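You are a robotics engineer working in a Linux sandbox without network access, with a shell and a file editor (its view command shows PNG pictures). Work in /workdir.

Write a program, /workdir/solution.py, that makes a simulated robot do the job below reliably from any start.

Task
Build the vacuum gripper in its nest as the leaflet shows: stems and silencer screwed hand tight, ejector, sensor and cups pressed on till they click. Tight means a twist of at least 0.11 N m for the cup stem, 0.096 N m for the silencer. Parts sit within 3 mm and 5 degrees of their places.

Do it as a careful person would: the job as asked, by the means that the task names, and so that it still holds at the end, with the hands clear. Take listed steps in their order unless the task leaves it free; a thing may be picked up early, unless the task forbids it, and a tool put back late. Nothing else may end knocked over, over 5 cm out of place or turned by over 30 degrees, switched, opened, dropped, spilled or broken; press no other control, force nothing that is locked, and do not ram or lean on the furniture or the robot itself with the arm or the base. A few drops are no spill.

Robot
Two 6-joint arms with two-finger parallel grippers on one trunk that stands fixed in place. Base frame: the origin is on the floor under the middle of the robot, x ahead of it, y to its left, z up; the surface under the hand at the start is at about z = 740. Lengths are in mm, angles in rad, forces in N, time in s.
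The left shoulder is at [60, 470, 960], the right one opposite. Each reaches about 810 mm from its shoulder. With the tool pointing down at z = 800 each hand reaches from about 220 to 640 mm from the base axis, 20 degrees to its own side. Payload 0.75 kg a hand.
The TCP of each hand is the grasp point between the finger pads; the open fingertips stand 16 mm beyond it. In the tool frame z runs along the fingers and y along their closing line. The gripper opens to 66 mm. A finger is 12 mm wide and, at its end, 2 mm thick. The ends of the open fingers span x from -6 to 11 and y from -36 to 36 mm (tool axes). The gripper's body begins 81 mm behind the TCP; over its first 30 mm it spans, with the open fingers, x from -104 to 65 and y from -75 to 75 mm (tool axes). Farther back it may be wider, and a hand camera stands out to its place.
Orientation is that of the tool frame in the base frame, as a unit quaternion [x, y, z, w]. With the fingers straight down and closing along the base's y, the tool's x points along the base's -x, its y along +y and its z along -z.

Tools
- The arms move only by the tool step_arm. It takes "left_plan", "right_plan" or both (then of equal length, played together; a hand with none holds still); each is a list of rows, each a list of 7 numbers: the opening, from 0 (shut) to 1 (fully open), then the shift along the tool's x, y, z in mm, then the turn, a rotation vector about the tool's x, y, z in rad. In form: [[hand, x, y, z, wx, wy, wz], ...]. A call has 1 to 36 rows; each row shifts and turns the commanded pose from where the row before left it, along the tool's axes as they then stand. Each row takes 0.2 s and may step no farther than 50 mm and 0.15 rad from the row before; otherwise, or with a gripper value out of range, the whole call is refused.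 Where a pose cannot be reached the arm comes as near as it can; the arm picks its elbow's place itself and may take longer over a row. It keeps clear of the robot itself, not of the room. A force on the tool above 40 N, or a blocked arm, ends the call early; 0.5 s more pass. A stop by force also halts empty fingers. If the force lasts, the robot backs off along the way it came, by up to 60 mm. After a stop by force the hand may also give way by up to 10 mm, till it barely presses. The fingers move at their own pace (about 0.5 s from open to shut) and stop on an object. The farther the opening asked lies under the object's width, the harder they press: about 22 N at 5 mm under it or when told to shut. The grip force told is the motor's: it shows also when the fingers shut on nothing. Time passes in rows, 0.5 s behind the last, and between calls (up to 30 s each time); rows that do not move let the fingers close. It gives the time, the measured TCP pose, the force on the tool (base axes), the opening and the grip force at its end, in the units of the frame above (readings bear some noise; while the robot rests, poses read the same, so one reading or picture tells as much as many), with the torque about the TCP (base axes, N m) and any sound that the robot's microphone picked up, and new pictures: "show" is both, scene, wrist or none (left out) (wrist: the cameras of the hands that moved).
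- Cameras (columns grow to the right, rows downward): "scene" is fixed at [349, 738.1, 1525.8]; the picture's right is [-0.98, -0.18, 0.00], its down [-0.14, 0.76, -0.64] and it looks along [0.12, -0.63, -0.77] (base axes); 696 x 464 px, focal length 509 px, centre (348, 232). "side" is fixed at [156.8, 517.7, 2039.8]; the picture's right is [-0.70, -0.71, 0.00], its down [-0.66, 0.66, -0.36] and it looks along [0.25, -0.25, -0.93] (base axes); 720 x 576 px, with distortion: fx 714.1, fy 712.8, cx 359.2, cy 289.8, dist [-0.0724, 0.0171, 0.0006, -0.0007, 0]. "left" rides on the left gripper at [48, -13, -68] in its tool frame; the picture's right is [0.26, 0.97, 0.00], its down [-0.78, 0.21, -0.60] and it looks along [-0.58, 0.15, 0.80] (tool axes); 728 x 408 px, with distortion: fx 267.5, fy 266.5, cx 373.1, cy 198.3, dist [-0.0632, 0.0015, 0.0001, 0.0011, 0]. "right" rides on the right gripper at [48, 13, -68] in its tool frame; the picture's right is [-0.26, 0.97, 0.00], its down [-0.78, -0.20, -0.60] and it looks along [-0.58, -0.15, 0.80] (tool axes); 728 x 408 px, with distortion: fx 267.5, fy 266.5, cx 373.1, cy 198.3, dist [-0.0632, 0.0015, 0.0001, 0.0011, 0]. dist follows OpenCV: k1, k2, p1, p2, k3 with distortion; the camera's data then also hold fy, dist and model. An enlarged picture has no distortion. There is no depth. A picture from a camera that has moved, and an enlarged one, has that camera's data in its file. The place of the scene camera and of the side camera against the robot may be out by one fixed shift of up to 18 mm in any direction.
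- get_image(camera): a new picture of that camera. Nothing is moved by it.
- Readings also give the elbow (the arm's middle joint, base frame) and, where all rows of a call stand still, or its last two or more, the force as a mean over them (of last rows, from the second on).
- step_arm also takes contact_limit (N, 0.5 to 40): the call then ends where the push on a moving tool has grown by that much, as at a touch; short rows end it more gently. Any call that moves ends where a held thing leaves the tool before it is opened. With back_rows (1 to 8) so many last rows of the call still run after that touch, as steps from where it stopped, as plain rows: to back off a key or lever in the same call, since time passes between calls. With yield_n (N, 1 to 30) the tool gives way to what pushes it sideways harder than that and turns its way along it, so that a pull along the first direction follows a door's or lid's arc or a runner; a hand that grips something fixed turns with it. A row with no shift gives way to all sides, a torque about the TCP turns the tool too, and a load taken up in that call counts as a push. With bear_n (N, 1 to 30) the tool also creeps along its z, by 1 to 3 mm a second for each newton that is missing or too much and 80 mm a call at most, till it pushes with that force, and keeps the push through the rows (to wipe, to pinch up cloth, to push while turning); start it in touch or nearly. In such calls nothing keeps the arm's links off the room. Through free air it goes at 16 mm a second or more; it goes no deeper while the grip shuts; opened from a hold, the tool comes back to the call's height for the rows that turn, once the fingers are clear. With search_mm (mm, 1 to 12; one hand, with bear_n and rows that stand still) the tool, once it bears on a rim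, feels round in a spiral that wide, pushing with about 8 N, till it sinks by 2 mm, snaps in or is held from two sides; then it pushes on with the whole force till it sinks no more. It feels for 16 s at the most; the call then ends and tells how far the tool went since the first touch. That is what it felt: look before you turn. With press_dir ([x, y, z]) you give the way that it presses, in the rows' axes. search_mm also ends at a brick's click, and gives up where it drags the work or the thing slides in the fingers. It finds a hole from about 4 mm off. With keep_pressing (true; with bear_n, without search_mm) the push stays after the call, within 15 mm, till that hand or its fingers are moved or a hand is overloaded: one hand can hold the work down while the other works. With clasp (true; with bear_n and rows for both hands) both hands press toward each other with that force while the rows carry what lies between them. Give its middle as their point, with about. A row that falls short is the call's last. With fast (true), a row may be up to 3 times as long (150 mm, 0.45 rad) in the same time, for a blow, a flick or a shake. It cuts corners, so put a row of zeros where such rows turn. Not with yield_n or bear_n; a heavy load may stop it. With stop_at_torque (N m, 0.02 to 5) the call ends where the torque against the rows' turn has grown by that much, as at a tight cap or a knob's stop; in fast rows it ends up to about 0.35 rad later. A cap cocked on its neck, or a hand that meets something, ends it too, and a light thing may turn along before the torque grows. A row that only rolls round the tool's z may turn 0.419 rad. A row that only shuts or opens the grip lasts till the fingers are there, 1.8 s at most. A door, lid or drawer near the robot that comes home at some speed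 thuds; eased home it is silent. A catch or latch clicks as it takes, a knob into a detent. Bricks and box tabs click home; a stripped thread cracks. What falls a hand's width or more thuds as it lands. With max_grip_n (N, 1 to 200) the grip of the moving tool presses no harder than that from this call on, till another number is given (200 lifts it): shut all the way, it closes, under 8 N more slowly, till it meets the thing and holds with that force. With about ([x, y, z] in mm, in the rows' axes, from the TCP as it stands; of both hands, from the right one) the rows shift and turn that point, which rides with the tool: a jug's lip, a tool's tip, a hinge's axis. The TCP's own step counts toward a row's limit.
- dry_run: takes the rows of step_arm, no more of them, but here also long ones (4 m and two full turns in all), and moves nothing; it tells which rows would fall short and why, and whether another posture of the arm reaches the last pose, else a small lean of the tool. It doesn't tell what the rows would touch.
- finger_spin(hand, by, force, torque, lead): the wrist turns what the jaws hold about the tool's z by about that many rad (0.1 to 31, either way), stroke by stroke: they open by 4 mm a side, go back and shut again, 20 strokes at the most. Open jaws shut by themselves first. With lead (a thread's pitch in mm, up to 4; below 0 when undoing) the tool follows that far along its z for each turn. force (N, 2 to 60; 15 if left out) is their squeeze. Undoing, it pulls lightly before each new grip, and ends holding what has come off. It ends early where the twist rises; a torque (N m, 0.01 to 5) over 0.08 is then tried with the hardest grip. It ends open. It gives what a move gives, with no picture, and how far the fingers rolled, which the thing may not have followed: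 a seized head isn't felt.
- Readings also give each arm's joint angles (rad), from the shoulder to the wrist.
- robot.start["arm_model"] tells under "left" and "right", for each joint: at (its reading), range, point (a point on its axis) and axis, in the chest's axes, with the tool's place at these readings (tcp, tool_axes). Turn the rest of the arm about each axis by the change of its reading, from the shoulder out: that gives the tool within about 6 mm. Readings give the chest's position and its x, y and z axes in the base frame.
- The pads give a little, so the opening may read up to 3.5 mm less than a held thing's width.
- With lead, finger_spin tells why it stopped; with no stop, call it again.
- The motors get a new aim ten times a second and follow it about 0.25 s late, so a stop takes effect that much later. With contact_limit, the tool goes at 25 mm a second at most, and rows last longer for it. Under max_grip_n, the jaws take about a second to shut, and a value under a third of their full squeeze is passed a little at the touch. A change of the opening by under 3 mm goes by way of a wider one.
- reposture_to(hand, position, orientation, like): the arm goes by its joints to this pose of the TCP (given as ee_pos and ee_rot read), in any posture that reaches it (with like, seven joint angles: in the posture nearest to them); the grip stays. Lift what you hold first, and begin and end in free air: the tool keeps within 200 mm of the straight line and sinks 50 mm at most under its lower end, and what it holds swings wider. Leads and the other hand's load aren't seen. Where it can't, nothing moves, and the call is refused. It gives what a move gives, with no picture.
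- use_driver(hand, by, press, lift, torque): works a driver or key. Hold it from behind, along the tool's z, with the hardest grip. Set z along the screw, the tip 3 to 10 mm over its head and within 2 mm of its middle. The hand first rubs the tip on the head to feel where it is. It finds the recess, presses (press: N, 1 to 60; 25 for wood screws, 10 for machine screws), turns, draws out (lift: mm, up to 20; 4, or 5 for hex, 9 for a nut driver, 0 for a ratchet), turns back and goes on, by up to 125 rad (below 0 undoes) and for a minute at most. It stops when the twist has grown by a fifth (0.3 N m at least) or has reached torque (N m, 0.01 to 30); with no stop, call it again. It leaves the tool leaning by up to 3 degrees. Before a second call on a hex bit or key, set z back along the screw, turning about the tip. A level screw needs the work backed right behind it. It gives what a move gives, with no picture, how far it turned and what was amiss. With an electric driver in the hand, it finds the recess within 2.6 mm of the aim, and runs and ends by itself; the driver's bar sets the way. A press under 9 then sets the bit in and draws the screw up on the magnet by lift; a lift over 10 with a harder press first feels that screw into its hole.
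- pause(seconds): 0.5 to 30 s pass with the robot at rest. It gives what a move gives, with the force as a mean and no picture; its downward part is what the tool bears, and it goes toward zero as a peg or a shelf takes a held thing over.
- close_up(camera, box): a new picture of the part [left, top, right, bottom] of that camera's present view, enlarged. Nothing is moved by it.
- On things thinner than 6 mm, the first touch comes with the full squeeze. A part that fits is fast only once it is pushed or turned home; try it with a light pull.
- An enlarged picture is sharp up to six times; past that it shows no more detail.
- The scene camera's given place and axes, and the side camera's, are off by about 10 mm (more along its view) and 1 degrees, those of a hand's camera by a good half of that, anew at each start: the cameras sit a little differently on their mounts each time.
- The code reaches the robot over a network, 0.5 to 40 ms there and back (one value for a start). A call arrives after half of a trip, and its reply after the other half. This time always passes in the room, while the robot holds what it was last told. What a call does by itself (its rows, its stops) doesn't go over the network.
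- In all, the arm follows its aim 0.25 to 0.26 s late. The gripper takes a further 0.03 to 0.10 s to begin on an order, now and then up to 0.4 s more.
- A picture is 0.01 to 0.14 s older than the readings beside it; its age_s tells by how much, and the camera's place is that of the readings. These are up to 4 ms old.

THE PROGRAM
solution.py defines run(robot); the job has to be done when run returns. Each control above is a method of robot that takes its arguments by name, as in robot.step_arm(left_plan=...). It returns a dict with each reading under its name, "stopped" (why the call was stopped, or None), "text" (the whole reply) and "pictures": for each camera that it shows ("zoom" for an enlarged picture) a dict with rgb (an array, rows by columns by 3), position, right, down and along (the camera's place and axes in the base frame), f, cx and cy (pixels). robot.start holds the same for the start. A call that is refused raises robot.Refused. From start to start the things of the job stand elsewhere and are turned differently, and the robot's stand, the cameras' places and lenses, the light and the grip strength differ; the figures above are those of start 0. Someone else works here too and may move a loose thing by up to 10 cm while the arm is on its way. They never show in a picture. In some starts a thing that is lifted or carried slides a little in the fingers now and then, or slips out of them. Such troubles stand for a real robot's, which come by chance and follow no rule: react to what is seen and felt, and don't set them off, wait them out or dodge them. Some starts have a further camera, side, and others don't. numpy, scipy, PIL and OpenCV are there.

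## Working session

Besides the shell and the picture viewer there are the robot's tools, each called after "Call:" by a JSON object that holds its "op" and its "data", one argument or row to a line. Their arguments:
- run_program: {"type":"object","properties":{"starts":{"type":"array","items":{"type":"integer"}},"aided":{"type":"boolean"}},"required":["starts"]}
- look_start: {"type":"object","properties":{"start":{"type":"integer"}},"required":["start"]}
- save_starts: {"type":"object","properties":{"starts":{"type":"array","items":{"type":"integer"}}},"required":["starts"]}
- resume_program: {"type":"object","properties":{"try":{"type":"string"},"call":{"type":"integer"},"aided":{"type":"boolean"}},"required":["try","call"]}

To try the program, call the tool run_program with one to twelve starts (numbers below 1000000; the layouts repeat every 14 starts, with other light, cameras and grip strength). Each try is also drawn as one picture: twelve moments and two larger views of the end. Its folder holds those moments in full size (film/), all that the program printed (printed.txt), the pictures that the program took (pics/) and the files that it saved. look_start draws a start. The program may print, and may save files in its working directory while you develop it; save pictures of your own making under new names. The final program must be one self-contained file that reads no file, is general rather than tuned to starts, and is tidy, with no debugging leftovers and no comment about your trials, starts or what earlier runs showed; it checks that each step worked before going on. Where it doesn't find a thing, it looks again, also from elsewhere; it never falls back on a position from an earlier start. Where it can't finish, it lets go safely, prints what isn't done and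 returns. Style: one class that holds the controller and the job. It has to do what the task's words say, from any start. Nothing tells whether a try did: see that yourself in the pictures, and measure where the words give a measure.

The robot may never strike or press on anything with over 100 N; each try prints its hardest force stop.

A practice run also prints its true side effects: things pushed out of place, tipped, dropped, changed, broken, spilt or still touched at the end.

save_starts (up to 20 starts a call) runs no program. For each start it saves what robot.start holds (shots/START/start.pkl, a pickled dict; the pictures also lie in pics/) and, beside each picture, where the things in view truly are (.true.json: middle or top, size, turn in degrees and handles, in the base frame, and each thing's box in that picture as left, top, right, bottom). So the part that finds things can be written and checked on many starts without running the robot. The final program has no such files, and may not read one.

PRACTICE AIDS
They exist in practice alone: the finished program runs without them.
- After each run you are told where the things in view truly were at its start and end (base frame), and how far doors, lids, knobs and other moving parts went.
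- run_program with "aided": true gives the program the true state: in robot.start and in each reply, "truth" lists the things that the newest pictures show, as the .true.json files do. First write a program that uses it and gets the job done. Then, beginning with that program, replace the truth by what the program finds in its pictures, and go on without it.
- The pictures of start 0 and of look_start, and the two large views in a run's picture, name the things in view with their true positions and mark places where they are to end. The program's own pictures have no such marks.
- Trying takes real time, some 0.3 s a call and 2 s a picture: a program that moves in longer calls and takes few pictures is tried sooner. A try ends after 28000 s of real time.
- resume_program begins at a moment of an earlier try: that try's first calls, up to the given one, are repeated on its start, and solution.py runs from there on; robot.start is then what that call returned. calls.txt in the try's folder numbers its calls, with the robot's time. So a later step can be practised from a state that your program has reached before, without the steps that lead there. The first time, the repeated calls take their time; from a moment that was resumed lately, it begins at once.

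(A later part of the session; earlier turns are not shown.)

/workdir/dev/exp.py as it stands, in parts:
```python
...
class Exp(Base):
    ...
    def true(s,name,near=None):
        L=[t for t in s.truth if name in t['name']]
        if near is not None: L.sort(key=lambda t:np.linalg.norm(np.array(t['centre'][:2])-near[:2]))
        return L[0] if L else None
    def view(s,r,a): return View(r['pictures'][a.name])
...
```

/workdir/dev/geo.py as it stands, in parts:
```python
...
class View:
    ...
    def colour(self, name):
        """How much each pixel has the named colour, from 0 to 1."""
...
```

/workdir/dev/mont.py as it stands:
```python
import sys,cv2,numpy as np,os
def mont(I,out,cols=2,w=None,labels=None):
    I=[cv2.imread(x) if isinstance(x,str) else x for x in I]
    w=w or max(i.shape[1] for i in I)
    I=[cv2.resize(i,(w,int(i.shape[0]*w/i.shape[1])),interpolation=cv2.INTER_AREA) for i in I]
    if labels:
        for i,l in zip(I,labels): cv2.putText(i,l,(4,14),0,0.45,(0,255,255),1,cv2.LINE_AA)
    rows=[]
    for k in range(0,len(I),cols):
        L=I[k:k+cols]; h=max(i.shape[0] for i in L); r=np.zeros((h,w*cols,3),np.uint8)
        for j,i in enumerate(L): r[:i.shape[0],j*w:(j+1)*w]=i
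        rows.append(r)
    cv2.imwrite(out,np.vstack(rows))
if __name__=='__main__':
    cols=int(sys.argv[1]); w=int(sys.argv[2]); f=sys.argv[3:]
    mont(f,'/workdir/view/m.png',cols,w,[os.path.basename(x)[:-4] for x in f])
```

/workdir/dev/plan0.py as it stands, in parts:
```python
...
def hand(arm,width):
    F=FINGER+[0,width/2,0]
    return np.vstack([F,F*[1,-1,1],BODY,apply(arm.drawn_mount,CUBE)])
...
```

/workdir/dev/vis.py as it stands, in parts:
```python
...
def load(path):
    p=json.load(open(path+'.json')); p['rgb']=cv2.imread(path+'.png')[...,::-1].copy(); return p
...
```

View /workdir/view/m.png

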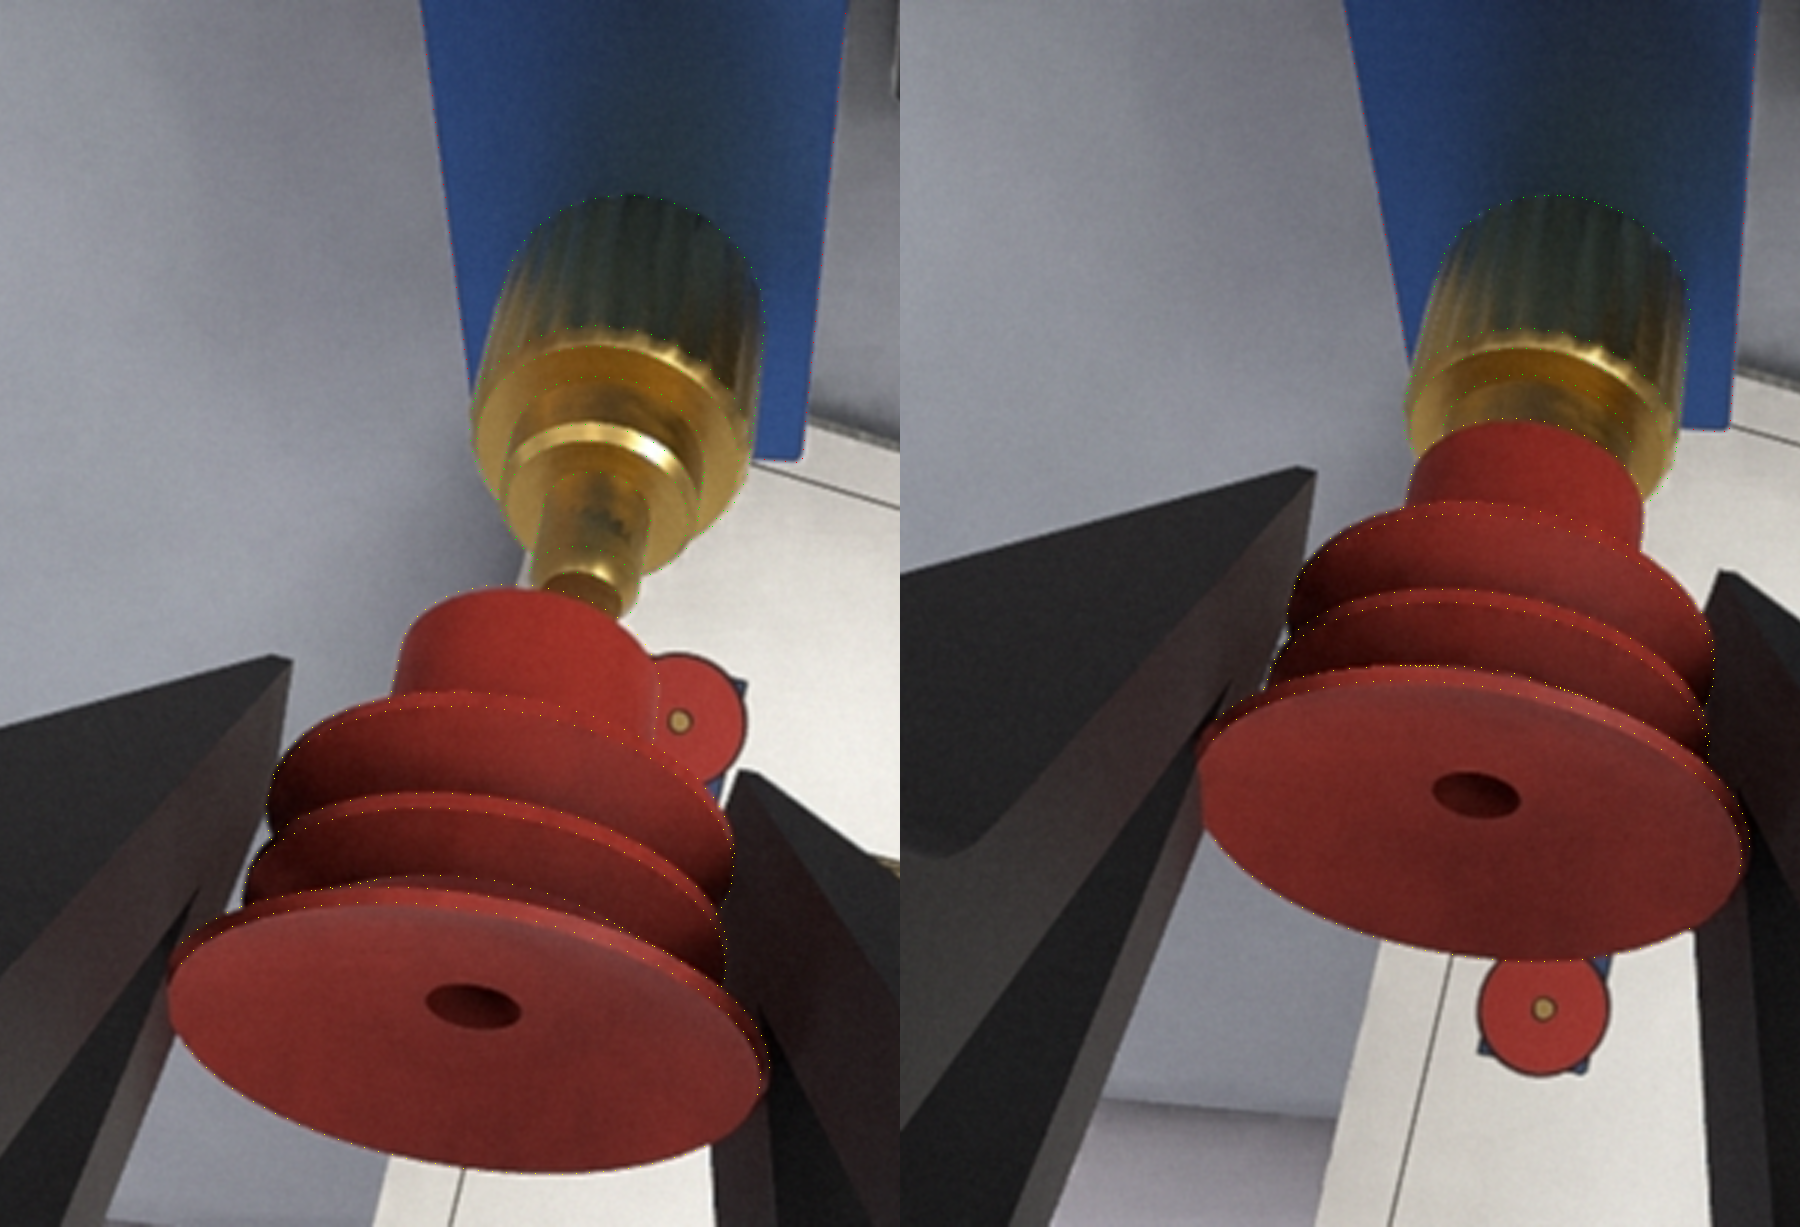

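```bash
cd /workdir; python3 - <<'EOF'
import pickle
L=pickle.load(open('/workdir/runs/023_start0/log.pkl','rb')); e=[e for e in L if e['n']==18][0]; print({k:(v if k not in('truth','text') else '..') for k,v in e['r'].items()}); print(e['r']['text'][-300:])
EOF
cat > dev/part1.py <<'EOF'
"""Builds the vacuum gripper in its nest.

Each arm is calibrated by looking at its own fingers and at the gripper frame. Parts are found by colour and
then measured by laying their outline onto enlarged pictures of the hand cameras. The left hand fits them all;
the right hand brings the cups that it cannot reach. Where a hole is too far for an upright hand, the hand
leans, and screws by swinging round the part's axis. Lengths are in mm, angles in rad.
"""
from types import SimpleNamespace as Record

import cv2
import numpy as np
from scipy.ndimage import gaussian_filter1d
from scipy.optimize import least_squares
from scipy.spatial import ConvexHull
from scipy.spatial.transform import Rotation

UP = np.array([0., 0., 1.])
DEG = np.pi / 180
TURN = 2 * np.pi


# ---------------------------------------------------------------- poses

def rot(v):
    return cv2.Rodrigues(np.asarray(v, float))[0]


def rotvec(R):
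    return Rotation.from_matrix(R).as_rotvec()


def pose(R=None, t=(0, 0, 0)):
    T = np.eye(4)
    T[:3, 3] = t
    if R is not None:
        T[:3, :3] = R
    return T


def twist(x):
    return pose(rot(x[3:6]), x[:3])


def untwist(T):
    return np.r_[T[:3, 3], rotvec(T[:3, :3])]


def inv(T):
    return pose(T[:3, :3].T, -T[:3, :3].T @ T[:3, 3])


def apply(T, points):
    return np.asarray(points, float) @ T[:3, :3].T + T[:3, 3]


def unit(v):
    return v / np.maximum(np.linalg.norm(v, axis=-1, keepdims=True), 1e-12)


def flat(v):
    """The length of a vector seen from above."""
    return np.hypot(v[..., 0], v[..., 1])


def squared(M):
    u, _, v = np.linalg.svd(M)
    return u @ v


def shifted(T, d):
    return pose(t=d) @ T


def raised(T, dz):
    return shifted(T, UP * dz)


def swung(T, point, turn):
    """T turned by a rotation vector about a point."""
    return pose(t=point) @ pose(rot(turn)) @ pose(t=-np.asarray(point)) @ T


def facing(yaw, lean):
    """Tool axes with the fingers down and their tips leaning towards the bearing yaw."""
    return rot(UP * yaw) @ rot([0, np.pi - lean, 0])


def yaw_of(T):
    return np.arctan2(-T[0, 1], T[1, 1])


def tilt_of(T):
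    return np.arccos(min(T[2, 2], 1))


def sigmas(mm, degrees):
    return np.r_[np.broadcast_to(mm, 3), np.broadcast_to(degrees, 3) * DEG]


def root_of(weight, floor):
    """The square root of a weight matrix, with some doubt of its own added."""
    spread = np.linalg.inv(weight + np.diag(sigmas(100, 50) ** -2.)) + np.diag(floor ** 2)
    return np.linalg.cholesky(np.linalg.inv(spread)).T


# ---------------------------------------------------------------- shapes
# A shape has convex solids (rows of planes) and gives its contour as seen from a point:
# positions, tangents, outward directions, and whether they lie on the silhouette.

def corners_of(xs, ys, zs):
    return [(x, y, z) for x in xs for y in ys for z in zs]


def circle(radius, step):
    n = max(12, int(TURN * radius / step))
    a = np.arange(n) * TURN / n
    return np.c_[np.cos(a), np.sin(a), 0 * a], np.c_[-np.sin(a), np.cos(a), 0 * a]


def spaced(p, q, step):
    n = int(np.linalg.norm(q - p) / step) + 1
    return p + (q - p) * ((np.arange(n) + .5) / n)[:, None]


def block(corners, creases=True, keep=None):
    """The convex hull of some corners."""
    corners = np.array(corners, float)
    hull = ConvexHull(corners)
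    faces = hull.equations
    edges = [(*corners[np.delete(hull.simplices[a], k)], faces[a, :3], faces[b, :3])
             for a in range(len(faces)) for k, b in enumerate(hull.neighbors[a])
             if a < b and faces[a, :3] @ faces[b, :3] < .9999]
    edges = [edge for edge in edges if np.linalg.norm(edge[1] - edge[0]) > 3]
    grazing = .2 if creases else 0

    def contour(eye, step):
        for p, q, a, b in edges:
            P = spaced(p, q, step)
            sight = unit(eye - P)
            fa, fb = sight @ a > grazing, sight @ b > grazing
            m = fa | fb if creases else fa != fb
            if keep:
                m &= keep(P)
            one = np.ones((m.sum(), 1))
            yield P[m], one * unit(q - p), one * (a + b), (fa != fb)[m]

    return Record(solids=[faces[np.unique(faces.round(4), axis=0, return_index=True)[1]]], contour=contour)


def bar(xs, ys, zs, bevel):
    """A box with bevelled edges."""
    corners = np.array(corners_of(xs, ys, zs), float)
    inward = np.sign(corners.mean(0) - corners) * bevel
    return block(np.vstack([corners + inward * (1 - axis) for axis in np.eye(3)]))


def ring(centre, radius):
    """A level circle on a face: the rim of a hole, or a mark."""
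    def contour(eye, step):
        if eye[2] > centre[2]:
            out, along = circle(radius, step / 2)
            yield np.array(centre) + out * radius, along, -out, np.zeros(len(out), bool)

    return Record(solids=[], contour=contour)


def lathed(profile):
    """A body of revolution about z, from (radius, height) pairs going up."""
    p = np.vstack([[0, profile[0][1]], profile, [0, profile[-1][1]]]).astype(float)
    d = unit(np.diff(p, axis=0))
    normal = np.c_[d[:, 1], -d[:, 0]]
    solids = []
    for (r0, z0), (r1, z1) in zip(p, p[1:]):
        if z1 > z0:
            k = (r1 - r0) / (z1 - z0)
            wall = np.c_[circle(10, np.pi)[0] - k * UP, np.full(20, k * z0 - .99 * r0)] / np.hypot(1, k)
            solids.append(np.vstack([wall, [0, 0, 1, -z1], [0, 0, -1, z0]]))

    def contour(eye, step):
        for i in range(1, len(p) - 1):
            out, along = circle(p[i, 0], step)
            P = out * p[i, 0] + UP * p[i, 1]
            A, B = [out * n[0] + UP * n[1] for n in normal[i - 1:i + 1]]
            fa, fb = ((eye - P) * A).sum(1) > 0, ((eye - P) * B).sum(1) > 0
            m = fa | fb
            yield P[m], along[m], (A + B)[m], (fa != fb)[m]
            k = normal[i] @ (p[i] - [0, eye[2]]) / (normal[i, 0] * flat(eye) + 1e-9)
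            if d[i, 1] > 0 and np.linalg.norm(p[i + 1] - p[i]) >= 1.5 and abs(k) < 1:
                line = spaced(p[i], p[i + 1], step)
                one = np.ones((len(line), 1))
                for a in np.arctan2(eye[1], eye[0]) + np.arccos(k) * np.array([-1, 1]):
                    e = np.array([[np.cos(a), np.sin(a), 0], UP])
                    yield line @ e, one * (d[i] @ e), one * (normal[i] @ e), np.ones(len(line), bool)

    return Record(solids=solids, contour=contour)


def placed(shapes, T):
    """The solids of the shapes, moved by T."""
    return [planes @ inv(T) for shape in shapes for planes in shape.solids]


def moved(shape, offset):
    def contour(eye, step):
        for P, *rest in shape.contour(eye - offset, step):
            yield (P + offset, *rest)

    return Record(solids=placed([shape], pose(t=offset)), contour=contour)


def crossed(planes, eye, points, grow, reach=1.):
    """Which of the sight lines from eye to the points pass through a convex solid."""
    a = planes[:, :3] @ eye + planes[:, 3] - grow
    b = (points - eye) @ planes[:, :3].T
    t = -a / np.where(abs(b) < 1e-9, 1e-9, b)
    return np.where(b < -1e-9, t, 0).max(1).clip(0) < np.where(b >= -1e-9, t, reach).min(1).clip(None, reach)


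def outline(shapes, eye, step):
    """The visible contour of the shapes: points, tangents, outward directions, silhouette flags."""
    P, T, N, rim = [np.concatenate(x) for x in zip(*[c for shape in shapes for c in shape.contour(eye, step)])]
    solids = [planes for shape in shapes for planes in shape.solids]
    seen = np.ones(len(P), bool)
    for planes in solids:
        seen &= ~crossed(planes, eye, P, -.1)
    P, T, N, rim = P[seen], T[seen], N[seen], rim[seen]
    out = np.cross(T, P - eye)
    out = unit(out * np.sign((out * N).sum(1))[:, None])
    for planes in solids:
        rim &= ~crossed(planes, eye, P + .6 * out, 0, 9)
    return P, T, out, rim


def cloud(corners, step):
    """Points spread over the convex hull of some corners."""
    corners = np.array(corners, float)
    P = np.vstack([corners] + [spaced(corners[face[k - 1]], corners[face[k]], step)
                               for face in ConvexHull(corners).simplices for k in range(3)])
    return P[np.unique(np.rint(1.5 * P / step), axis=0, return_index=True)[1]]


# ---------------------------------------------------------------- pictures

def view_of(picture):
    """A picture with its camera."""
    rgb = np.asarray(picture['rgb'], np.float32)
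    axes = squared(np.array([picture[k] for k in ('right', 'down', 'along')]).T)
    return Record(rgb=rgb, size=np.array(rgb.shape[1::-1]), place=pose(axes, picture['position']), maps=None,
                  f=np.array([picture['f'], picture.get('fy', picture['f'])], float),
                  centre=np.array([picture['cx'], picture['cy']], float) - .5,
                  dist=np.array(picture.get('dist', np.zeros(5)), float))


def project(view, P):
    depth = np.maximum(P[..., 2], 1e-3)
    x, y = P[..., 0] / depth, P[..., 1] / depth
    k1, k2, p1, p2, k3 = view.dist
    r = np.minimum(x * x + y * y, 3.5)
    g = 1 + r * (k1 + r * (k2 + r * k3))
    return np.stack([x * g + 2 * p1 * x * y + p2 * (r + 2 * x * x),
                     y * g + 2 * p2 * x * y + p1 * (r + 2 * y * y)], -1) * view.f + view.centre


def rays(view, pixels):
    pixels = np.atleast_2d(np.array(pixels, float))
    P = np.c_[(pixels - view.centre) / view.f, np.ones(len(pixels))]
    for _ in range(30):
        P[:, :2] += (pixels - project(view, P)) / view.f
    return unit(P)


def in_sight(view, P, blockers=()):
    """Which points (camera axes) lie in the picture and behind none of the blockers."""
    u = project(view, P)
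    seen = (u > 3).all(1) & (u < view.size - 4).all(1) & (P[:, 2] > 15)
    for planes in blockers:
        seen &= ~crossed(planes, np.zeros(3), P, .5)
    return seen


def colour_map(view, name):
    """How much each pixel has the named colour, from 0 to 1, judged against the grey of the table."""
    if view.maps is None:
        rgb = cv2.GaussianBlur(view.rgb, (0, 0), .7)
        some = rgb[::4, ::4].reshape(-1, 3)
        bright = some.mean(1)
        grey = some[(np.ptp(some, axis=1) < .3 * bright) & (bright >= np.percentile(bright, 60)) & (bright < 245)]
        table = np.median(grey, 0) if len(grey) > 50 else np.full(3, 140.)
        r, g, b = np.moveaxis(rgb * table.mean() / table, 2, 0)
        light = (r + g + b) / 3 / table.mean()

        def over(p, q, low, high):
            return np.clip(((p - q) / (p + q + 20) - low) / (high - low), 0, 1)

        view.maps = dict(blue=over(b, r, .1, .3), green=over(g, r, .06, .2) * over(g, b, 0, .08),
                         red=over(r, g, .14, .28), warm=over(r, b, .05, .17) * (1 - over(r, g, .16, .26)),
                         yellow=over(g, b, .3, .45), dark=np.clip((.75 - light) / .3, 0, 1))
    return view.maps[name].astype(np.float32)


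def sample(image, pixels):
    at = np.asarray(pixels, np.float32)
    at = at if at.ndim == 3 else at[None]
    return cv2.remap(image, at[..., 0], at[..., 1], cv2.INTER_LINEAR, borderMode=cv2.BORDER_REPLICATE)


def crossings(view, pixels, normals, reach, colour):
    """Along each normal, in half pixels from -reach on: the strength of the edge there (1 is clear)."""
    image = view.rgb if colour is None else colour_map(view, colour)
    s = np.arange(-reach - 1, reach + 1.1, .5)
    line = pixels[:, None] + s[None, :, None] * normals[:, None]
    aside = np.c_[-normals[:, 1], normals[:, 0]][:, None]
    profile = sum(sample(image, line + k * aside) for k in (-1.5, 0, 1.5)) / 3
    drop = profile[:, :-4] - profile[:, 4:]
    return s[2:-2], np.linalg.norm(drop, axis=2) / 8 if colour is None else drop / .15


def nearest_edges(view, pixels, normals, reach, colour):
    """How far along each normal the nearest strong edge lies, and whether there is one."""
    s, strength = crossings(view, pixels, normals, reach + 1.5, colour)
    mid = strength[:, 1:-1]
    score = mid * (mid >= strength[:, :-2]) * (mid > strength[:, 2:]) * np.exp(-.5 * (s[1:-1] / reach) ** 2)
    rows, k = np.arange(len(pixels)), score.argmax(1) + 1
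    a, b, c = strength[rows, k - 1], strength[rows, k], strength[rows, k + 1]
    return s[k] + .25 * (a - c) / np.minimum(a - 2 * b + c, -1e-9), (score.max(1) > 0) & (b > 1)


def fit_pose(view, shapes, guess, doubt, blockers=(), step=.7, colour=None, reach=0.):
    """The pose of shapes in a camera's axes, found by laying their outline onto the picture's edges.

    With a colour, the silhouette is first drawn to that colour's border, from reach (mm) away and then ever less.
    Without, poses round about are tried for how well the whole contour meets edges (merit).
    doubt tells how far the guess may be out, in its own axes. score and share are the parts of the contour and
    of the silhouette that lie on an edge in the end.
    """
    fit = Record(T=guess, x=np.zeros(6), weight=np.zeros((6, 6)), share=0, score=0, count=0, merit=0)
    scale = view.f[0] / np.linalg.norm(guess[:3, 3])
    near = max(2., .25 * scale)

    def contour(silhouette):
        P, along, out, rim = outline(shapes, inv(fit.T)[:3, 3], step)
        use = in_sight(view, apply(fit.T, P), blockers) & (rim | (not silhouette))
        if use.sum() < 10:
            raise LookupError
        P, along, out = P[use], along[use], out[use]
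        u, ahead, outside = [project(view, apply(fit.T, P + .05 * d)) for d in (0, along, out)]
        normals = unit(ahead - u)[:, ::-1] * [-1, 1]
        normals *= np.sign(((outside - u) * normals).sum(1))[:, None]
        J = np.stack([((project(view, apply(guess @ twist(fit.x + e * h), P)) - u) * normals).sum(1) / h
                      for e, h in zip(np.eye(6), sigmas(1e-3, 1e-3))], 1)
        return u, normals, J, rim[use]

    def shift(dx):
        fit.x = fit.x + dx
        fit.T = guess @ twist(fit.x)

    def draw(pixels, border=None):
        u, normals, J, rim = contour(border is not None)
        offset, found = nearest_edges(view, u, normals, pixels, border)
        dx = np.zeros(6)
        for k in range(6):
            spread = max(pixels / 3 * .7 ** k, .2 * near)
            w = found / (1 + ((J @ dx - offset) / spread) ** 2) ** 2 / (spread * (2 if border else 3)) ** 2
            fit.weight = J.T @ (w[:, None] * J)
            dx = np.linalg.solve(fit.weight + np.diag(doubt ** -2.), J.T @ (w * offset) - fit.x / doubt ** 2)
        shift(dx)
        return found & (abs(J @ dx - offset) < .45 * near), rim

    def search(pixels):
        u, normals, J, _ = contour(False)
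        s, strength = crossings(view, u, normals, 5 * pixels, None)
        strength = np.log1p(strength ** 2).astype(np.float32)
        moves = np.linalg.cholesky(np.linalg.inv(J.T @ J / len(J) / (pixels / 2) ** 2 + np.diag(doubt ** -2.)))
        chance, best, rows = np.random.default_rng(0), np.zeros((1, 6)), np.arange(len(J))
        for size in (1, .7, .5, .35, .25, .17, .1):
            blurred = gaussian_filter1d(strength, size * pixels * .5, axis=1)
            tries = best[chance.integers(len(best), size=1000)] + size * chance.normal(size=(1000, 6)) @ moves.T
            tries = np.vstack([best, tries])
            at = np.clip(np.rint(2 * (tries @ J.T - s[0])), 0, len(s) - 1).astype(int)
            merit = blurred[rows, at].mean(1) - .01 * (((fit.x + tries) / doubt) ** 2).sum(1)
            best = tries[np.argsort(-merit)[:30]]
        fit.merit = merit.max()
        shift(best[0])

    try:
        if colour:
            pixels = min(reach * scale, 60)
            while pixels > 1.5 * near:
                draw(pixels, colour)
                pixels *= .6
            draw(1.5 * near, colour)
            draw(1.5 * near)
        else:
            for pixels in (scale, .6 * scale, .4 * scale):
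                search(max(pixels, 2.))
        good, rim = draw(near if colour else near / 2)
    except LookupError:
        return fit
    fit.count, fit.score, fit.share = int(good.sum()), good.mean(), good[rim].sum() / max(rim.sum(), 1)
    return fit


def centred(view, shapes, T, colour, reach):
    """T moved across the picture, by reach (mm) at most, to where the shapes best cover that colour."""
    scale = view.f[0] / T[2, 3]
    shrink = min(1, 2 / scale)
    image = cv2.resize(colour_map(view, colour), None, fx=shrink, fy=shrink, interpolation=cv2.INTER_AREA)
    u = (project(view, apply(T, outline(shapes, inv(T)[:3, 3], 2.)[0])) + .5) * shrink - .5
    corner = np.floor(u.min(0)) - 6
    mask = np.zeros((np.ptp(u, axis=0) + 14).astype(int)[::-1], np.float32)
    cv2.fillConvexPoly(mask, cv2.convexHull(np.rint(u - corner).astype(np.int32)), 1)
    mask = 1.7 * mask - .7 * cv2.dilate(mask, np.ones((9, 9)))
    cover = cv2.filter2D(image, -1, mask, anchor=(0, 0), borderType=cv2.BORDER_CONSTANT)
    offsets = (np.indices(cover.shape)[::-1].reshape(2, -1).T - corner) / (scale * shrink)
    cover = cover.ravel() * np.clip(1 - .5 * (flat(offsets) / reach) ** 4, 0, 1)
    return shifted(T, (*offsets[cover.argmax()], 0)) if cover.max() > 0 else T


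def fit_part(view, kind, guess, doubt, blockers, reach):
    """A part's pose in the camera's axes, from a guess and from where its colour lies."""
    starts = [guess, centred(view, kind.coloured, guess, kind.colour, reach)]
    if np.linalg.norm(starts[1][:3, 3] - guess[:3, 3]) < .7:
        del starts[1]
    fits = [fit_pose(view, kind.shapes, T @ pose(rot(UP * spin)), doubt, blockers)
            for T in starts for spin in kind.spins]
    return max(fits, key=lambda fit: fit.merit)


# ---------------------------------------------------------------- the things of the job
# The frame's origin is the middle of its top; y points towards the ejector's hole.
# A part's origin is the middle of the face that it seats on, with z up.

TABLE_Z, HOLDER_Z, FRAME_Z = 740., 758., 794.
CORNERS = [(49, -78), (49, 78), (-49, -78), (-49, 78)]
HOLES = {(0, 0): 5.4, (0, 43): 6.8, (0, -43): 4.6, **dict.fromkeys(CORNERS, 5.9)}
FRAME = [bar(xs, ys, (-18, 0), .8) for xs, ys in (((-64, 64), (63, 93)), ((-64, 64), (-93, -63)), ((-20, 20), (-63, 63)))]
FRAME += [ring((*xy, 0), radius) for xy, radius in HOLES.items()]
PAD = np.array([3., 0., 11.])  # the middle of the fingertips, in the tool's axes


def kind_of(name, colour, shapes, radius, height, spigot, grip, **more):
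    """A kind of part. It is held at the height grip with the point pad of the fingers, and its spigot enters
    at the height mouth over the frame. It is screwed to the twist tight, or pressed with up to force."""
    usual = dict(coloured=shapes, spins=[0], pad=PAD, seat=0, mouth=0, tight=None, force=None,
                 hull=[lathed([(radius + 1, 0), (radius + 1, height + 1)])])
    return Record(name=name, colour=colour, shapes=shapes, radius=radius, height=height, spigot=spigot, grip=grip,
                  **{**usual, **more})


HEXAGON = [(r * np.cos(a), r * np.sin(a), z) for a in np.arange(6) * 60 * DEG for r, z in ((10.4, .6), (10.4, 5.4), (9.7, 6))]
SILENCER = kind_of('silencer', 'warm', [lathed([(9, 6), (9, 27), (7, 30)]), block(HEXAGON)], 9, 30, 7, 14,
                   spins=np.array([0, 20, 40]) * DEG, tight=.096)
EJECTOR = kind_of('ejector', 'warm', [lathed([(10.2, 0), (11, .8), (11, 5), (11, 7), (11, 23.2), (10.2, 24)]),
                                      ring((0, 0, 24.2), 5)], 11, 24, 13, 13, force=24)
SENSOR = kind_of('sensor', 'green', [lathed([(8.2, 0), (9, .8), (9, 25.2), (8.2, 26), (6.5, 26), (6.5, 28.2), (5.7, 29)])],
                 9, 29, 11, 14, coloured=[lathed([(6.5, 26), (6.5, 28.2), (5.7, 29)])], force=20)
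STEM = kind_of('stem', 'warm', [lathed([(10, 0), (10.8, 1.2), (10.8, 16.8), (10, 18), (7.5, 18), (7.5, 23.2), (6.8, 24),
                                        (4, 24), (4, 31.5), (3, 33)])], 11, 33, 8, 10, tight=.11)
CUP = kind_of('cup', 'red', [lathed([(9, 0), (9, 11), (15, 14), (15, 15), (10.5, 18), (15, 21), (15, 22), (11.5, 24),
                                     (18, 29), (17.5, 29.6)])], 18, 29.6, 0, 29,
              pad=np.array([1.5, 0., -2.]), seat=24, mouth=33, force=12)


def gripping(kind, base, yaw, lean):
    """The tool's pose to hold a part that stands at base."""
    R = facing(yaw, lean)
    return pose(R, base + UP * kind.grip - R @ kind.pad)


# ---------------------------------------------------------------- the hand, in the tool's axes

WEDGE = np.array([(8.05, 0, 16), (-2.1, 0, 16), (7.8, 1.8, 16), (-2, 1, 16),
                  (15.5, 3.8, -25), (-16.1, 3.8, -25), (16, 19.8, -25), (-16, 19.8, -25)])
KNUCKLE = np.array([(x, y, z) for x, z in ((16, -22), (26, -46), (27, -56), (20, -75), (-26, -75), (-26, -50), (-16, -22))
                    for y in (5, 26)], float)
FINGER_POINTS = np.vstack([cloud(WEDGE, 4), cloud(KNUCKLE, 7)])
BODY_POINTS = np.vstack([cloud(corners_of(*box), 12) for box in (
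    ((-22, 31), (-75, 75), (-96, -68)), ((-110, -35), (-22, 22), (-130, -86)), ((-35, 25), (-30, 30), (-200, -96)))])
CAMERA_POINTS = cloud(corners_of((-9, 9), (-9, 9), (-19, 0)), 4)


def both_sides(points, width):
    return [(points + [0, width / 2, 0]) * [1, side, 1] for side in (-1, 1)]


def fingers(width):
    return [block(corners, creases=False, keep=lambda P: P[:, 2] > -8) for corners in both_sides(WEDGE, width)]


def own_blockers(arm):
    """What of the hand lies in its camera's view."""
    return placed([block(c) for c in both_sides(WEDGE, arm.width) + both_sides(KNUCKLE, arm.width)], inv(arm.mount))


def hand_points(arm, width):
    return np.vstack([*both_sides(FINGER_POINTS, width), BODY_POINTS, apply(arm.mount, CAMERA_POINTS)])


def clearance(P, posts):
    """How far points keep from upright cylinders (x, y, radius, top)."""
    return min([np.maximum(np.hypot(P[:, 0] - x, P[:, 1] - y) - r, P[:, 2] - top).min() for x, y, r, top in posts] + [99])


# ---------------------------------------------------------------- an arm
# q are joint readings. read() is the tool's pose as the robot reckons it, tool() where it truly is.

JOINTS = [0, 1, 3, 4, 5, 6]
STIFFNESS = np.array([43., 265., 227., 10., 37., 10.4])  # N m / rad


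def arm_of(name, start):
    """An arm's kinematics, its calibration, what it was last told and what it holds."""
    model = start['arm_model'][name]
    chest = pose(squared(np.array(start['chest axes']).T), start['chest position'])
    arm = Record(name=name, home=np.array(model['at'])[JOINTS], limits=np.array(model['range'])[JOINTS],
                 points=apply(chest, np.array(model['point'])[JOINTS]),
                 axes=unit(np.array(model['axis'])[JOINTS]) @ chest[:3, :3].T,
                 rest=chest @ pose(squared(np.array(model['tool_axes']).T), model['tcp']),
                 lens=view_of(start['pictures'][name]), offsets=np.zeros(6), trim=np.zeros((2, 6)), sense=np.zeros(6),
                 opening=66., frame=None, held=None, last_find=None)
    arm.zero = chain(arm, np.zeros(6))
    take_readings(arm, start)
    arm.aim = arm.told = arm.q
    arm.drawn_mount = arm.mount = inv(read(arm, arm.q)) @ arm.lens.place
    return arm


def take_readings(arm, reply):
    T = pose(Rotation.from_quat(reply[arm.name + '_ee_rot']).as_matrix(), reply[arm.name + '_ee_pos'])
    q = np.array(reply[arm.name + '_joint angles'])[JOINTS]
    J, U = jacobian(arm, q) / sigmas(.06, .05)[:, None], read(arm, q)
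    miss = np.r_[T[:3, 3] - U[:3, 3], rotvec(T[:3, :3] @ U[:3, :3].T)] / sigmas(.06, .05)
    arm.q = q + np.linalg.solve(J.T @ J + np.eye(6) / .0007 ** 2, J.T @ miss)
    arm.width, arm.twist = reply[arm.name + '_gripper_width'], reply[arm.name + '_torque'][2]


def chain(arm, q):
    R, t, axes, points = np.eye(3), np.zeros(3), [], []
    for axis, point, angle in zip(arm.axes, arm.points, q - arm.home):
        axes.append(R @ axis)
        points.append(R @ point + t)
        turn = rot(axis * angle)
        R, t = R @ turn, t + R @ (point - turn @ point)
    return pose(R, t) @ arm.rest, np.array(axes), np.array(points)


def read(arm, q):
    return chain(arm, q)[0]


def tool(arm, q=None):
    return read(arm, (arm.q if q is None else q) + arm.offsets)


def camera(arm):
    return tool(arm) @ arm.mount


def bearing(arm, point):
    return np.arctan2(point[1] - arm.points[1, 1], point[0] - arm.points[1, 0])


def jacobian(arm, q, point=(0, 0, 0)):
    T, axes, points = chain(arm, q)
    return np.vstack([np.cross(axes, apply(T, point) - points).T, axes.T])


def solve(arm, T):
    """Joint readings that put the tool at T, or as near as it reaches; elbow up and wrist unflipped."""
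    zero, axes, points = arm.zero
    upper, fore = points[2] - points[1], points[4] - points[2]
    a, b = np.linalg.norm(upper), np.linalg.norm(fore)
    wrist = apply(T @ inv(zero), points[4]) - points[1]
    bend = np.arccos(np.clip((wrist @ wrist - a * a - b * b) / (2 * a * b), -1, .98))
    crook = np.arctan2(upper[0], upper[2])
    lean = np.arctan2(flat(wrist), wrist[2]) - np.arctan2(b * np.sin(bend), a + b * np.cos(bend))
    q = np.array([np.arctan2(wrist[1], wrist[0]) * np.sign(axes[0, 2]), lean - crook, bend + crook, 0, 0, 0])
    M = read(arm, q)[:3, :3].T @ T[:3, :3]
    angles = np.arctan2(M[1, 2], M[0, 2]), np.arccos(np.clip(M[2, 2], -1, 1)), np.arctan2(M[2, 1], -M[2, 0])
    q[3:] = angles * np.sign([axes[3, 2], axes[4, 1], axes[5, 2]])
    return q - arm.offsets


def easy(arm, T):
    """Whether the arm gets there well bent, with the wrist not straight and no joint at its stop."""
    q = solve(arm, T)
    return q[2] > .5 and q[4] > .35 and abs(q[3]) < 2.2 and (abs(q - arm.limits.mean(1)) < np.ptp(arm.limits, axis=1) / 2 - .1).all()


def slack(arm, q):
    """How far beyond its command a joint comes to rest, for weight and friction: that band's middle and half width."""
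    lever = -jacobian(arm, q)[2] / 1000
    low = np.array([-.0035, .011 * lever[1], -.003, -.0035, .03 * lever[4] - .002, -.0035]) + arm.trim[0]
    high = np.array([.003, .008 + .058 * lever[1], .014, .0035, .03 * lever[4] + .006, .003]) + arm.trim[1]
    return (low + high) / 2, np.maximum(high - low, .002) / 2


def inch(arm, point, goal):
    """Joint readings that bring a point of the tool to a goal nearby, by the shoulder and the wrist alone."""
    q = arm.q.copy()
    for _ in range(3):
        J = jacobian(arm, q + arm.offsets, point)[:3, [1, 3, 4]]
        q[[1, 3, 4]] += np.linalg.solve(J.T @ J + 100 * np.eye(3), J.T @ (goal - apply(tool(arm, q), point)))
    return q


def adjust(arm, hand, sights):
    """Fit the joints' offsets, the camera's mount and the frame's place to the sights of the fingers and the frame."""
    prior = np.r_[np.full(6, 2.5 * DEG), sigmas(6, .7), 100, 100, 4, .5]
    start = np.r_[arm.offsets, untwist(arm.mount @ inv(arm.drawn_mount)), arm.frame[:3, 3], yaw_of(arm.frame)]
    centre = np.r_[np.zeros(12), start[12:14], FRAME_Z, start[15]]
    roots = [root_of(fit.weight, sigmas(.6, .15)) for _, fit in sights]
    hand_root = hand and root_of(hand.weight, sigmas(.15, .1))

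    def unpack(x):
        return x[:6], twist(x[6:12]) @ arm.drawn_mount, pose(rot(UP * x[15]), x[12:15])

    def misses(x):
        offsets, mount, frame = unpack(x)
        out = [(x - centre) / prior] + ([hand_root @ untwist(inv(mount @ hand.T))] if hand else [])
        for (q, fit), root in zip(sights, roots):
            r = root @ untwist(inv(read(arm, q + offsets) @ mount @ fit.T) @ frame)
            out.append(r / (1 + r @ r / 16) ** .25)
        return np.concatenate(out)

    arm.offsets, arm.mount, arm.frame = unpack(least_squares(misses, start, x_scale=prior, max_nfev=20).x)


EOF
cat > dev/dbg.py <<'EOF'
"""development: overlays and old logs with the new library"""
import pickle,glob,json,sys,time; sys.path.insert(0,'/workdir/dev')
from part1 import *
from mont import mont
np.set_printoptions(precision=2,suppress=True,linewidth=220)
def d6(T): x=untwist(T); return np.r_[x[:3],x[3:]/DEG]
def draw(v,shapes,T,im=None,col=(0,255,255),k=1,blockers=()):
    if im is None: im=cv2.resize(v.rgb.astype(np.uint8)[...,::-1],None,fx=k,fy=k,interpolation=cv2.INTER_CUBIC)
    P=apply(T,outline(shapes,inv(T)[:3,3],1.)[0])
    for u in project(v,P[in_sight(v,P,blockers)]): cv2.circle(im,tuple(np.round((u+.5)*k-.5).astype(int)),0,col,-1)
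    return im
def pics(run):
    L=pickle.load(open(f'/workdir/runs/{run}/log.pkl','rb')); F=[(f,json.load(open(f))) for f in sorted(glob.glob(f'/workdir/runs/{run}/pics/*.json'),key=lambda f:int(f.split('/')[-1].split('_')[0])) if 'true' not in f]
    j=0
    for e in L:
        e['views']={}
        for c,p in (e['r'].get('pictures') or {}).items():
            for k in range(j,len(F)):
                f,d=F[k]
                if f.endswith(c+'.json') and np.allclose(d['position'],p['position'],atol=.11) and abs(d['cx']-p['cx'])<.1:
                    q=dict(p); q['rgb']=cv2.imread(f[:-4]+'png')[...,::-1]; e['views'][c]=view_of(q); e['file']=f; j=k+(e['call']!='start'); break
    return L
def old_arm(path,name='left'):
    o=pickle.load(open(path,'rb')); a=arm_of(name,pickle.load(open('/workdir/shots/0/start.pkl','rb'))); b=o[name]
    for k in('home','points','axes','rest','offsets','mount','frame'): setattr(a,k,getattr(b,k))
    return a,o
EOF
cat > /tmp/v.py <<'EOF'
import sys; sys.path.insert(0,'/workdir/dev')
from dbg import *
def frame(b,cre):
    out=[]
    for xs,ys in (((-64, 64), (63, 93)), ((-64, 64), (-93, -63)), ((-20, 20), (-63, 63))):
        c=np.array(corners_of(xs,ys,(-18,0)),float); w=np.sign(c.mean(0)-c)*b; out.append(block(np.vstack([c+w*(1-x) for x in np.eye(3)]),creases=cre))
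    return out+FRAME[3:]
a,d=old_arm('/workdir/runs/023_start0/hover.pkl'); H=d['H']; L=pics('023_start0'); hole=pose(t=(49,-78,0)); wide=None
for e in L:
    if 'left_ee_pos' in e['r']: take_readings(a,e['r'])
    if 'left' in e['views'] and e['n']: wide=e['views']['left']
    if 'zoom' in e['views'] and e['n'] in(3,7,11,20):
        v=e['views']['zoom']; G=inv(camera(a))@a.frame; own=own_blockers(a); t=time.time()
        c=fit_part(v,CUP,inv(a.mount)@H,sigmas(4,4),own,6); t=time.time()-t
        s=fit_part(v,STEM,G@hole,sigmas(4,2),own+placed(CUP.shapes,c.T),6)
        bl=own+placed(CUP.shapes,c.T)+placed(STEM.shapes,s.T)+placed(SENSOR.hull,G@pose(t=(0,-43,0)))+placed(SILENCER.hull,G)+placed(EJECTOR.hull,G@pose(t=(0,43,0)))
        R=lambda T:(camera(a)@T)[:3,3]; print(e['n'],'%.2f %.2f %.1fs'%(c.score,s.score,t),'stem',R(s.T),'cup',R(c.T))
        for b,cre in((.05,1),(.5,0),(.5,1),(.8,0),(.8,1),(1.1,0)):
            F=frame(b,cre); w=fit_pose(wide,F,G,sigmas(4,1),bl,2.,'blue',5); z=fit_pose(v,F,w.T,sigmas(1.5,.4),bl,1.,'blue',1)
            print('   ',b,cre,'wide %.2f %d'%(w.share,w.count),R(s.T)-R(w.T@hole),d6(inv(G)@w.T)[3:],'zoom %.2f'%z.share,R(s.T)-R(z.T@hole),d6(inv(G)@z.T)[3:])
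EOF
python3 /tmp/v.py
```

```text
{'stopped': None, 'text': '..', 'time': 436.3, 'left_ee_pos': [571.5, 63.4, 844.7], 'left_ee_rot': [0.123, 0.972, -0.048, 0.194], 'left_ft_force': [-9.2, 9.4, 5.3], 'left_torque': [-0.03, -0.16, 0.0], 'left_gripper_width': 30.6, 'left_finger_force': 22.0, 'left_joint angles': [0.712, 0.988, 0.0, 0.742, -0.154, 1.038, 0.511], 'left_elbow': [274.0, 285.0, 1076.0], 'right_ee_pos': [331.7, -203.9, 916.6], 'right_ee_rot': [-0.316, 0.948, 0.03, -0.003], 'right_ft_force': [2.0, 3.5, -1.4], 'right_torque': [-0.01, 0.04, -0.04], 'right_gripper_width': 56.3, 'right_finger_force': 0.1, 'right_joint angles': [0.745, 0.159, 0.0, 1.864, 0.065, 1.101, 0.072], 'right_elbow': [138.2, -397.9, 1247.1], "left joints allow a turn about the tool's z of": [3.491, -2.443], 'chest position': [-0.1, -0.1, 960.0], 'chest axes': [[1.0, 0.0, 0.0001], [0.0, 1.0, 0.0], [-0.0001, 0.0, 1.0]], 'heard': 'snap', 'stops so far': '1, the hardest at 43 N', 'truth': '..', 'pictures': {}}
45, 0.159, 0.0, 1.864, 0.065, 1.101, 0.072]
right_elbow: [138.2, -397.9, 1247.1]
left joints allow a turn about the tool's z of: [3.491, -2.443]
chest position: [-0.1, -0.1, 960.0]
chest axes: [[1.0, 0.0, 0.0001], [0.0, 1.0, 0.0], [-0.0001, 0.0, 1.0]]
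heard: snap
stops so far: 1, the hardest at 43 N
3 0.81 0.77 0.4s stem [562.67  65.64 797.8 ] cup [566.68  67.49 845.32]
    0.05 1 wide 0.73 205 [-0.31  0.35  2.23] [-1.23  0.27 -0.3 ] zoom 0.88 [0.02 0.11 0.62] [-1.39  0.13 -0.6 ]
    0.5 0 wide 0.90 122 [-1.03  1.18  3.95] [-0.19  0.58  0.09] zoom 0.72 [-0.83  1.21  4.  ] [-0.2   0.54 -0.09]
    0.5 1 wide 0.98 182 [-0.21  0.38  1.71] [-1.3   0.35 -0.44] zoom 0.89 [-0.27  0.16  0.39] [-1.42  0.24 -0.6 ]
    0.8 0 wide 0.97 131 [-1.11  1.2   3.66] [-0.36  0.41  0.04] zoom 0.76 [-1.02  1.13  3.42] [-0.38  0.35 -0.11]
    0.8 1 wide 0.98 134 [-0.25  0.45  1.66] [-1.38 -0.06 -0.51] zoom 0.90 [-0.3   0.17  0.1 ] [-1.53 -0.15 -0.58]
    1.1 0 wide 0.98 127 [-1.21  1.24  3.73] [-0.41  0.25 -0.05] zoom 0.78 [-1.14  1.08  2.94] [-0.46  0.17 -0.18]
7 0.83 0.73 0.4s stem [562.6   65.82 798.05] cup [562.81  63.01 838.24]
    0.05 1 wide 0.78 230 [-0.64  0.28  2.12] [-1.02  0.26 -0.25] zoom 1.00 [-0.19  0.16  0.95] [-1.13  0.13 -0.69]
    0.5 0 wide 0.94 139 [-0.97  0.56  2.75] [-0.61  0.38 -0.14] zoom 1.00 [-1.03  0.41  1.5 ] [-0.68  0.26 -0.42]
    0.5 1 wide 0.98 220 [-0.61  0.29  1.35] [-1.21  0.26 -0.35] zoom 1.00 [-0.46  0.18  0.68] [-1.26  0.18 -0.65]
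    0.8 0 wide 0.97 138 [-0.99  0.55  2.34] [-0.85  0.13 -0.24] zoom 1.00 [-0.78  0.34  0.92] [-0.91  0.01 -0.5 ]
    0.8 1 wide 0.98 157 [-0.6   0.36  1.38] [-1.27 -0.08 -0.47] zoom 1.00 [-0.47  0.19  0.38] [-1.36 -0.15 -0.67]
    1.1 0 wide 0.96 136 [-1.37  0.67  2.57] [-0.76 -0.15 -0.15] zoom 1.00 [-0.85  0.38  0.78] [-0.83 -0.28 -0.4 ]
11 0.79 0.70 0.4s stem [562.78  65.64 798.25] cup [562.19  64.66 833.2 ]
    0.05 1 wide 0.92 231 [-0.52  0.27  2.11] [-1.01  0.07 -0.24] zoom 0.99 [-0.27  0.04  1.  ] [-1.1  -0.05 -0.62]
    0.5 0 wide 0.94 142 [-1.14  0.66  3.13] [-0.63  0.47 -0.03] zoom 0.94 [-0.77  0.45  2.24] [-0.67  0.38 -0.28]
    0.5 1 wide 0.98 223 [-0.61  0.32  1.46] [-1.34  0.3  -0.31] zoom 0.99 [-0.65  0.07  0.79] [-1.39  0.21 -0.6 ]
    0.8 0 wide 0.99 145 [-1.08  0.64  2.66] [-0.9   0.26 -0.18] zoom 0.96 [-0.73  0.35  1.49] [-0.95  0.14 -0.44]
    0.8 1 wide 0.98 155 [-0.69  0.37  1.57] [-1.38 -0.07 -0.39] zoom 0.99 [-0.65  0.07  0.48] [-1.48 -0.15 -0.61]
    1.1 0 wide 0.98 145 [-1.44  0.75  2.83] [-0.83 -0.06 -0.09] zoom 1.00 [-1.37  0.39  1.24] [-0.9  -0.2  -0.35]
20 0.83 0.62 0.2s stem [562.33  65.42 798.09] cup [562.41  65.19 822.54]
    0.05 1 wide 0.86 202 [-0.5   0.28  2.  ] [-0.84  0.09 -0.28] zoom 1.00 [-0.59  0.21  1.23] [-0.89 -0.01 -0.57]
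    0.5 0 wide 0.96 134 [-1.24  0.73  2.99] [-0.5   0.51  0.03] zoom 0.90 [-0.83  0.66  2.45] [-0.53  0.44 -0.23]
    0.5 1 wide 1.00 203 [-0.66  0.31  1.55] [-1.16  0.28 -0.31] zoom 1.00 [-0.96  0.24  1.02] [-1.19  0.19 -0.53]
    0.8 0 wide 0.98 134 [-1.28  0.74  2.8 ] [-0.64  0.33 -0.08] zoom 0.93 [-0.9   0.61  1.93] [-0.68  0.23 -0.33]
    0.8 1 wide 0.99 150 [-0.64  0.35  1.47] [-1.27  0.13 -0.45] zoom 1.00 [-0.98  0.24  0.72] [-1.33  0.05 -0.58]
    1.1 0 wide 0.97 133 [-1.32  0.77  2.66] [-0.76  0.14 -0.2 ] zoom 0.95 [-1.07  0.57  1.45] [-0.83  0.03 -0.4 ]
```

```bash
cd /workdir; wc -l dev/part1.py; sed -i 's/bar(xs, ys, (-18, 0), .8)/bar(xs, ys, (-18, 0), .6)/' dev/part1.py; cat > /tmp/b.py <<'EOF'
import sys; sys.path.insert(0,'/workdir/dev')
from dbg import *
AREAS=dict(red=(300,3000),green=(40,400),warm=(60,1500))
def blobs(view,cam):
    out=[]
    for colour,(least,most) in AREAS.items():
        mask=cv2.morphologyEx((colour_map(view,colour)>.5).astype(np.uint8),cv2.MORPH_CLOSE,np.ones((3,3)))
        n,lab,stats,centres=cv2.connectedComponentsWithStats(mask)
        for k in range(1,n):
            if stats[k,4]<8: continue
            r=rays(view,centres[k]+[[0,0],[1,0],[0,1]])@cam[:3,:3].T
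            if r[0,2]>-.3: continue
            far=(778-cam[2,3])/r[0,2]; area=stats[k,4]*far**2*np.linalg.norm(np.cross(r[1]-r[0],r[2]-r[0]))
            out.append((colour,centres[k],cam[:3,3]+far*r[0],area,colour_map(view,'yellow')[lab==k].mean()))
    return out
I=[]; S={}
for i in range(14):
    s=pickle.load(open(f'/workdir/shots/{i}/start.pkl','rb'))
    for h in('left','right'):
        a=arm_of(h,s); v=a.lens; im=v.rgb.astype(np.uint8)[...,::-1].copy(); T=json.load(open(f'/workdir/shots/{i}/pics/000_{h}.true.json'))['things']
        B=blobs(v,camera(a)); hit=set()
        for c,u,at,area,y in B:
            t=[t for t in T if t['box'][0]-1<=u[0]<=t['box'][2]+1 and t['box'][1]-1<=u[1]<=t['box'][3]+1 and t['size'][0]<40]
            S.setdefault((t[0]['name'] if t else 'other',c),[]).append((int(area),round(float(y),1)))
            if AREAS[c][0]<area<AREAS[c][1]: cv2.circle(im,tuple(u.astype(int)),9,dict(red=(255,255,0),green=(255,0,255),warm=(0,255,0))[c],1)
        if i in(0,3,6,7,10,11) and h=='left': I.append(im)
for k,v in sorted(S.items()): print(k,len(v),np.percentile([x[0] for x in v],[0,10,50,90,100]),np.percentile([x[1] for x in v],[0,10,50,90,100]))
mont(I,'/workdir/view/m.png',2)
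EOF
python3 /tmp/b.py
```

```text
628 dev/part1.pyTraceback (most recent call last):
  File "/tmp/b.py", line 23, in <module>
    t=[t for t in T if t['box'][0]-1<=u[0]<=t['box'][2]+1 and t['box'][1]-1<=u[1]<=t['box'][3]+1 and t['size'][0]<40]
                       ~^^^^^^^
KeyError: 'box'
```

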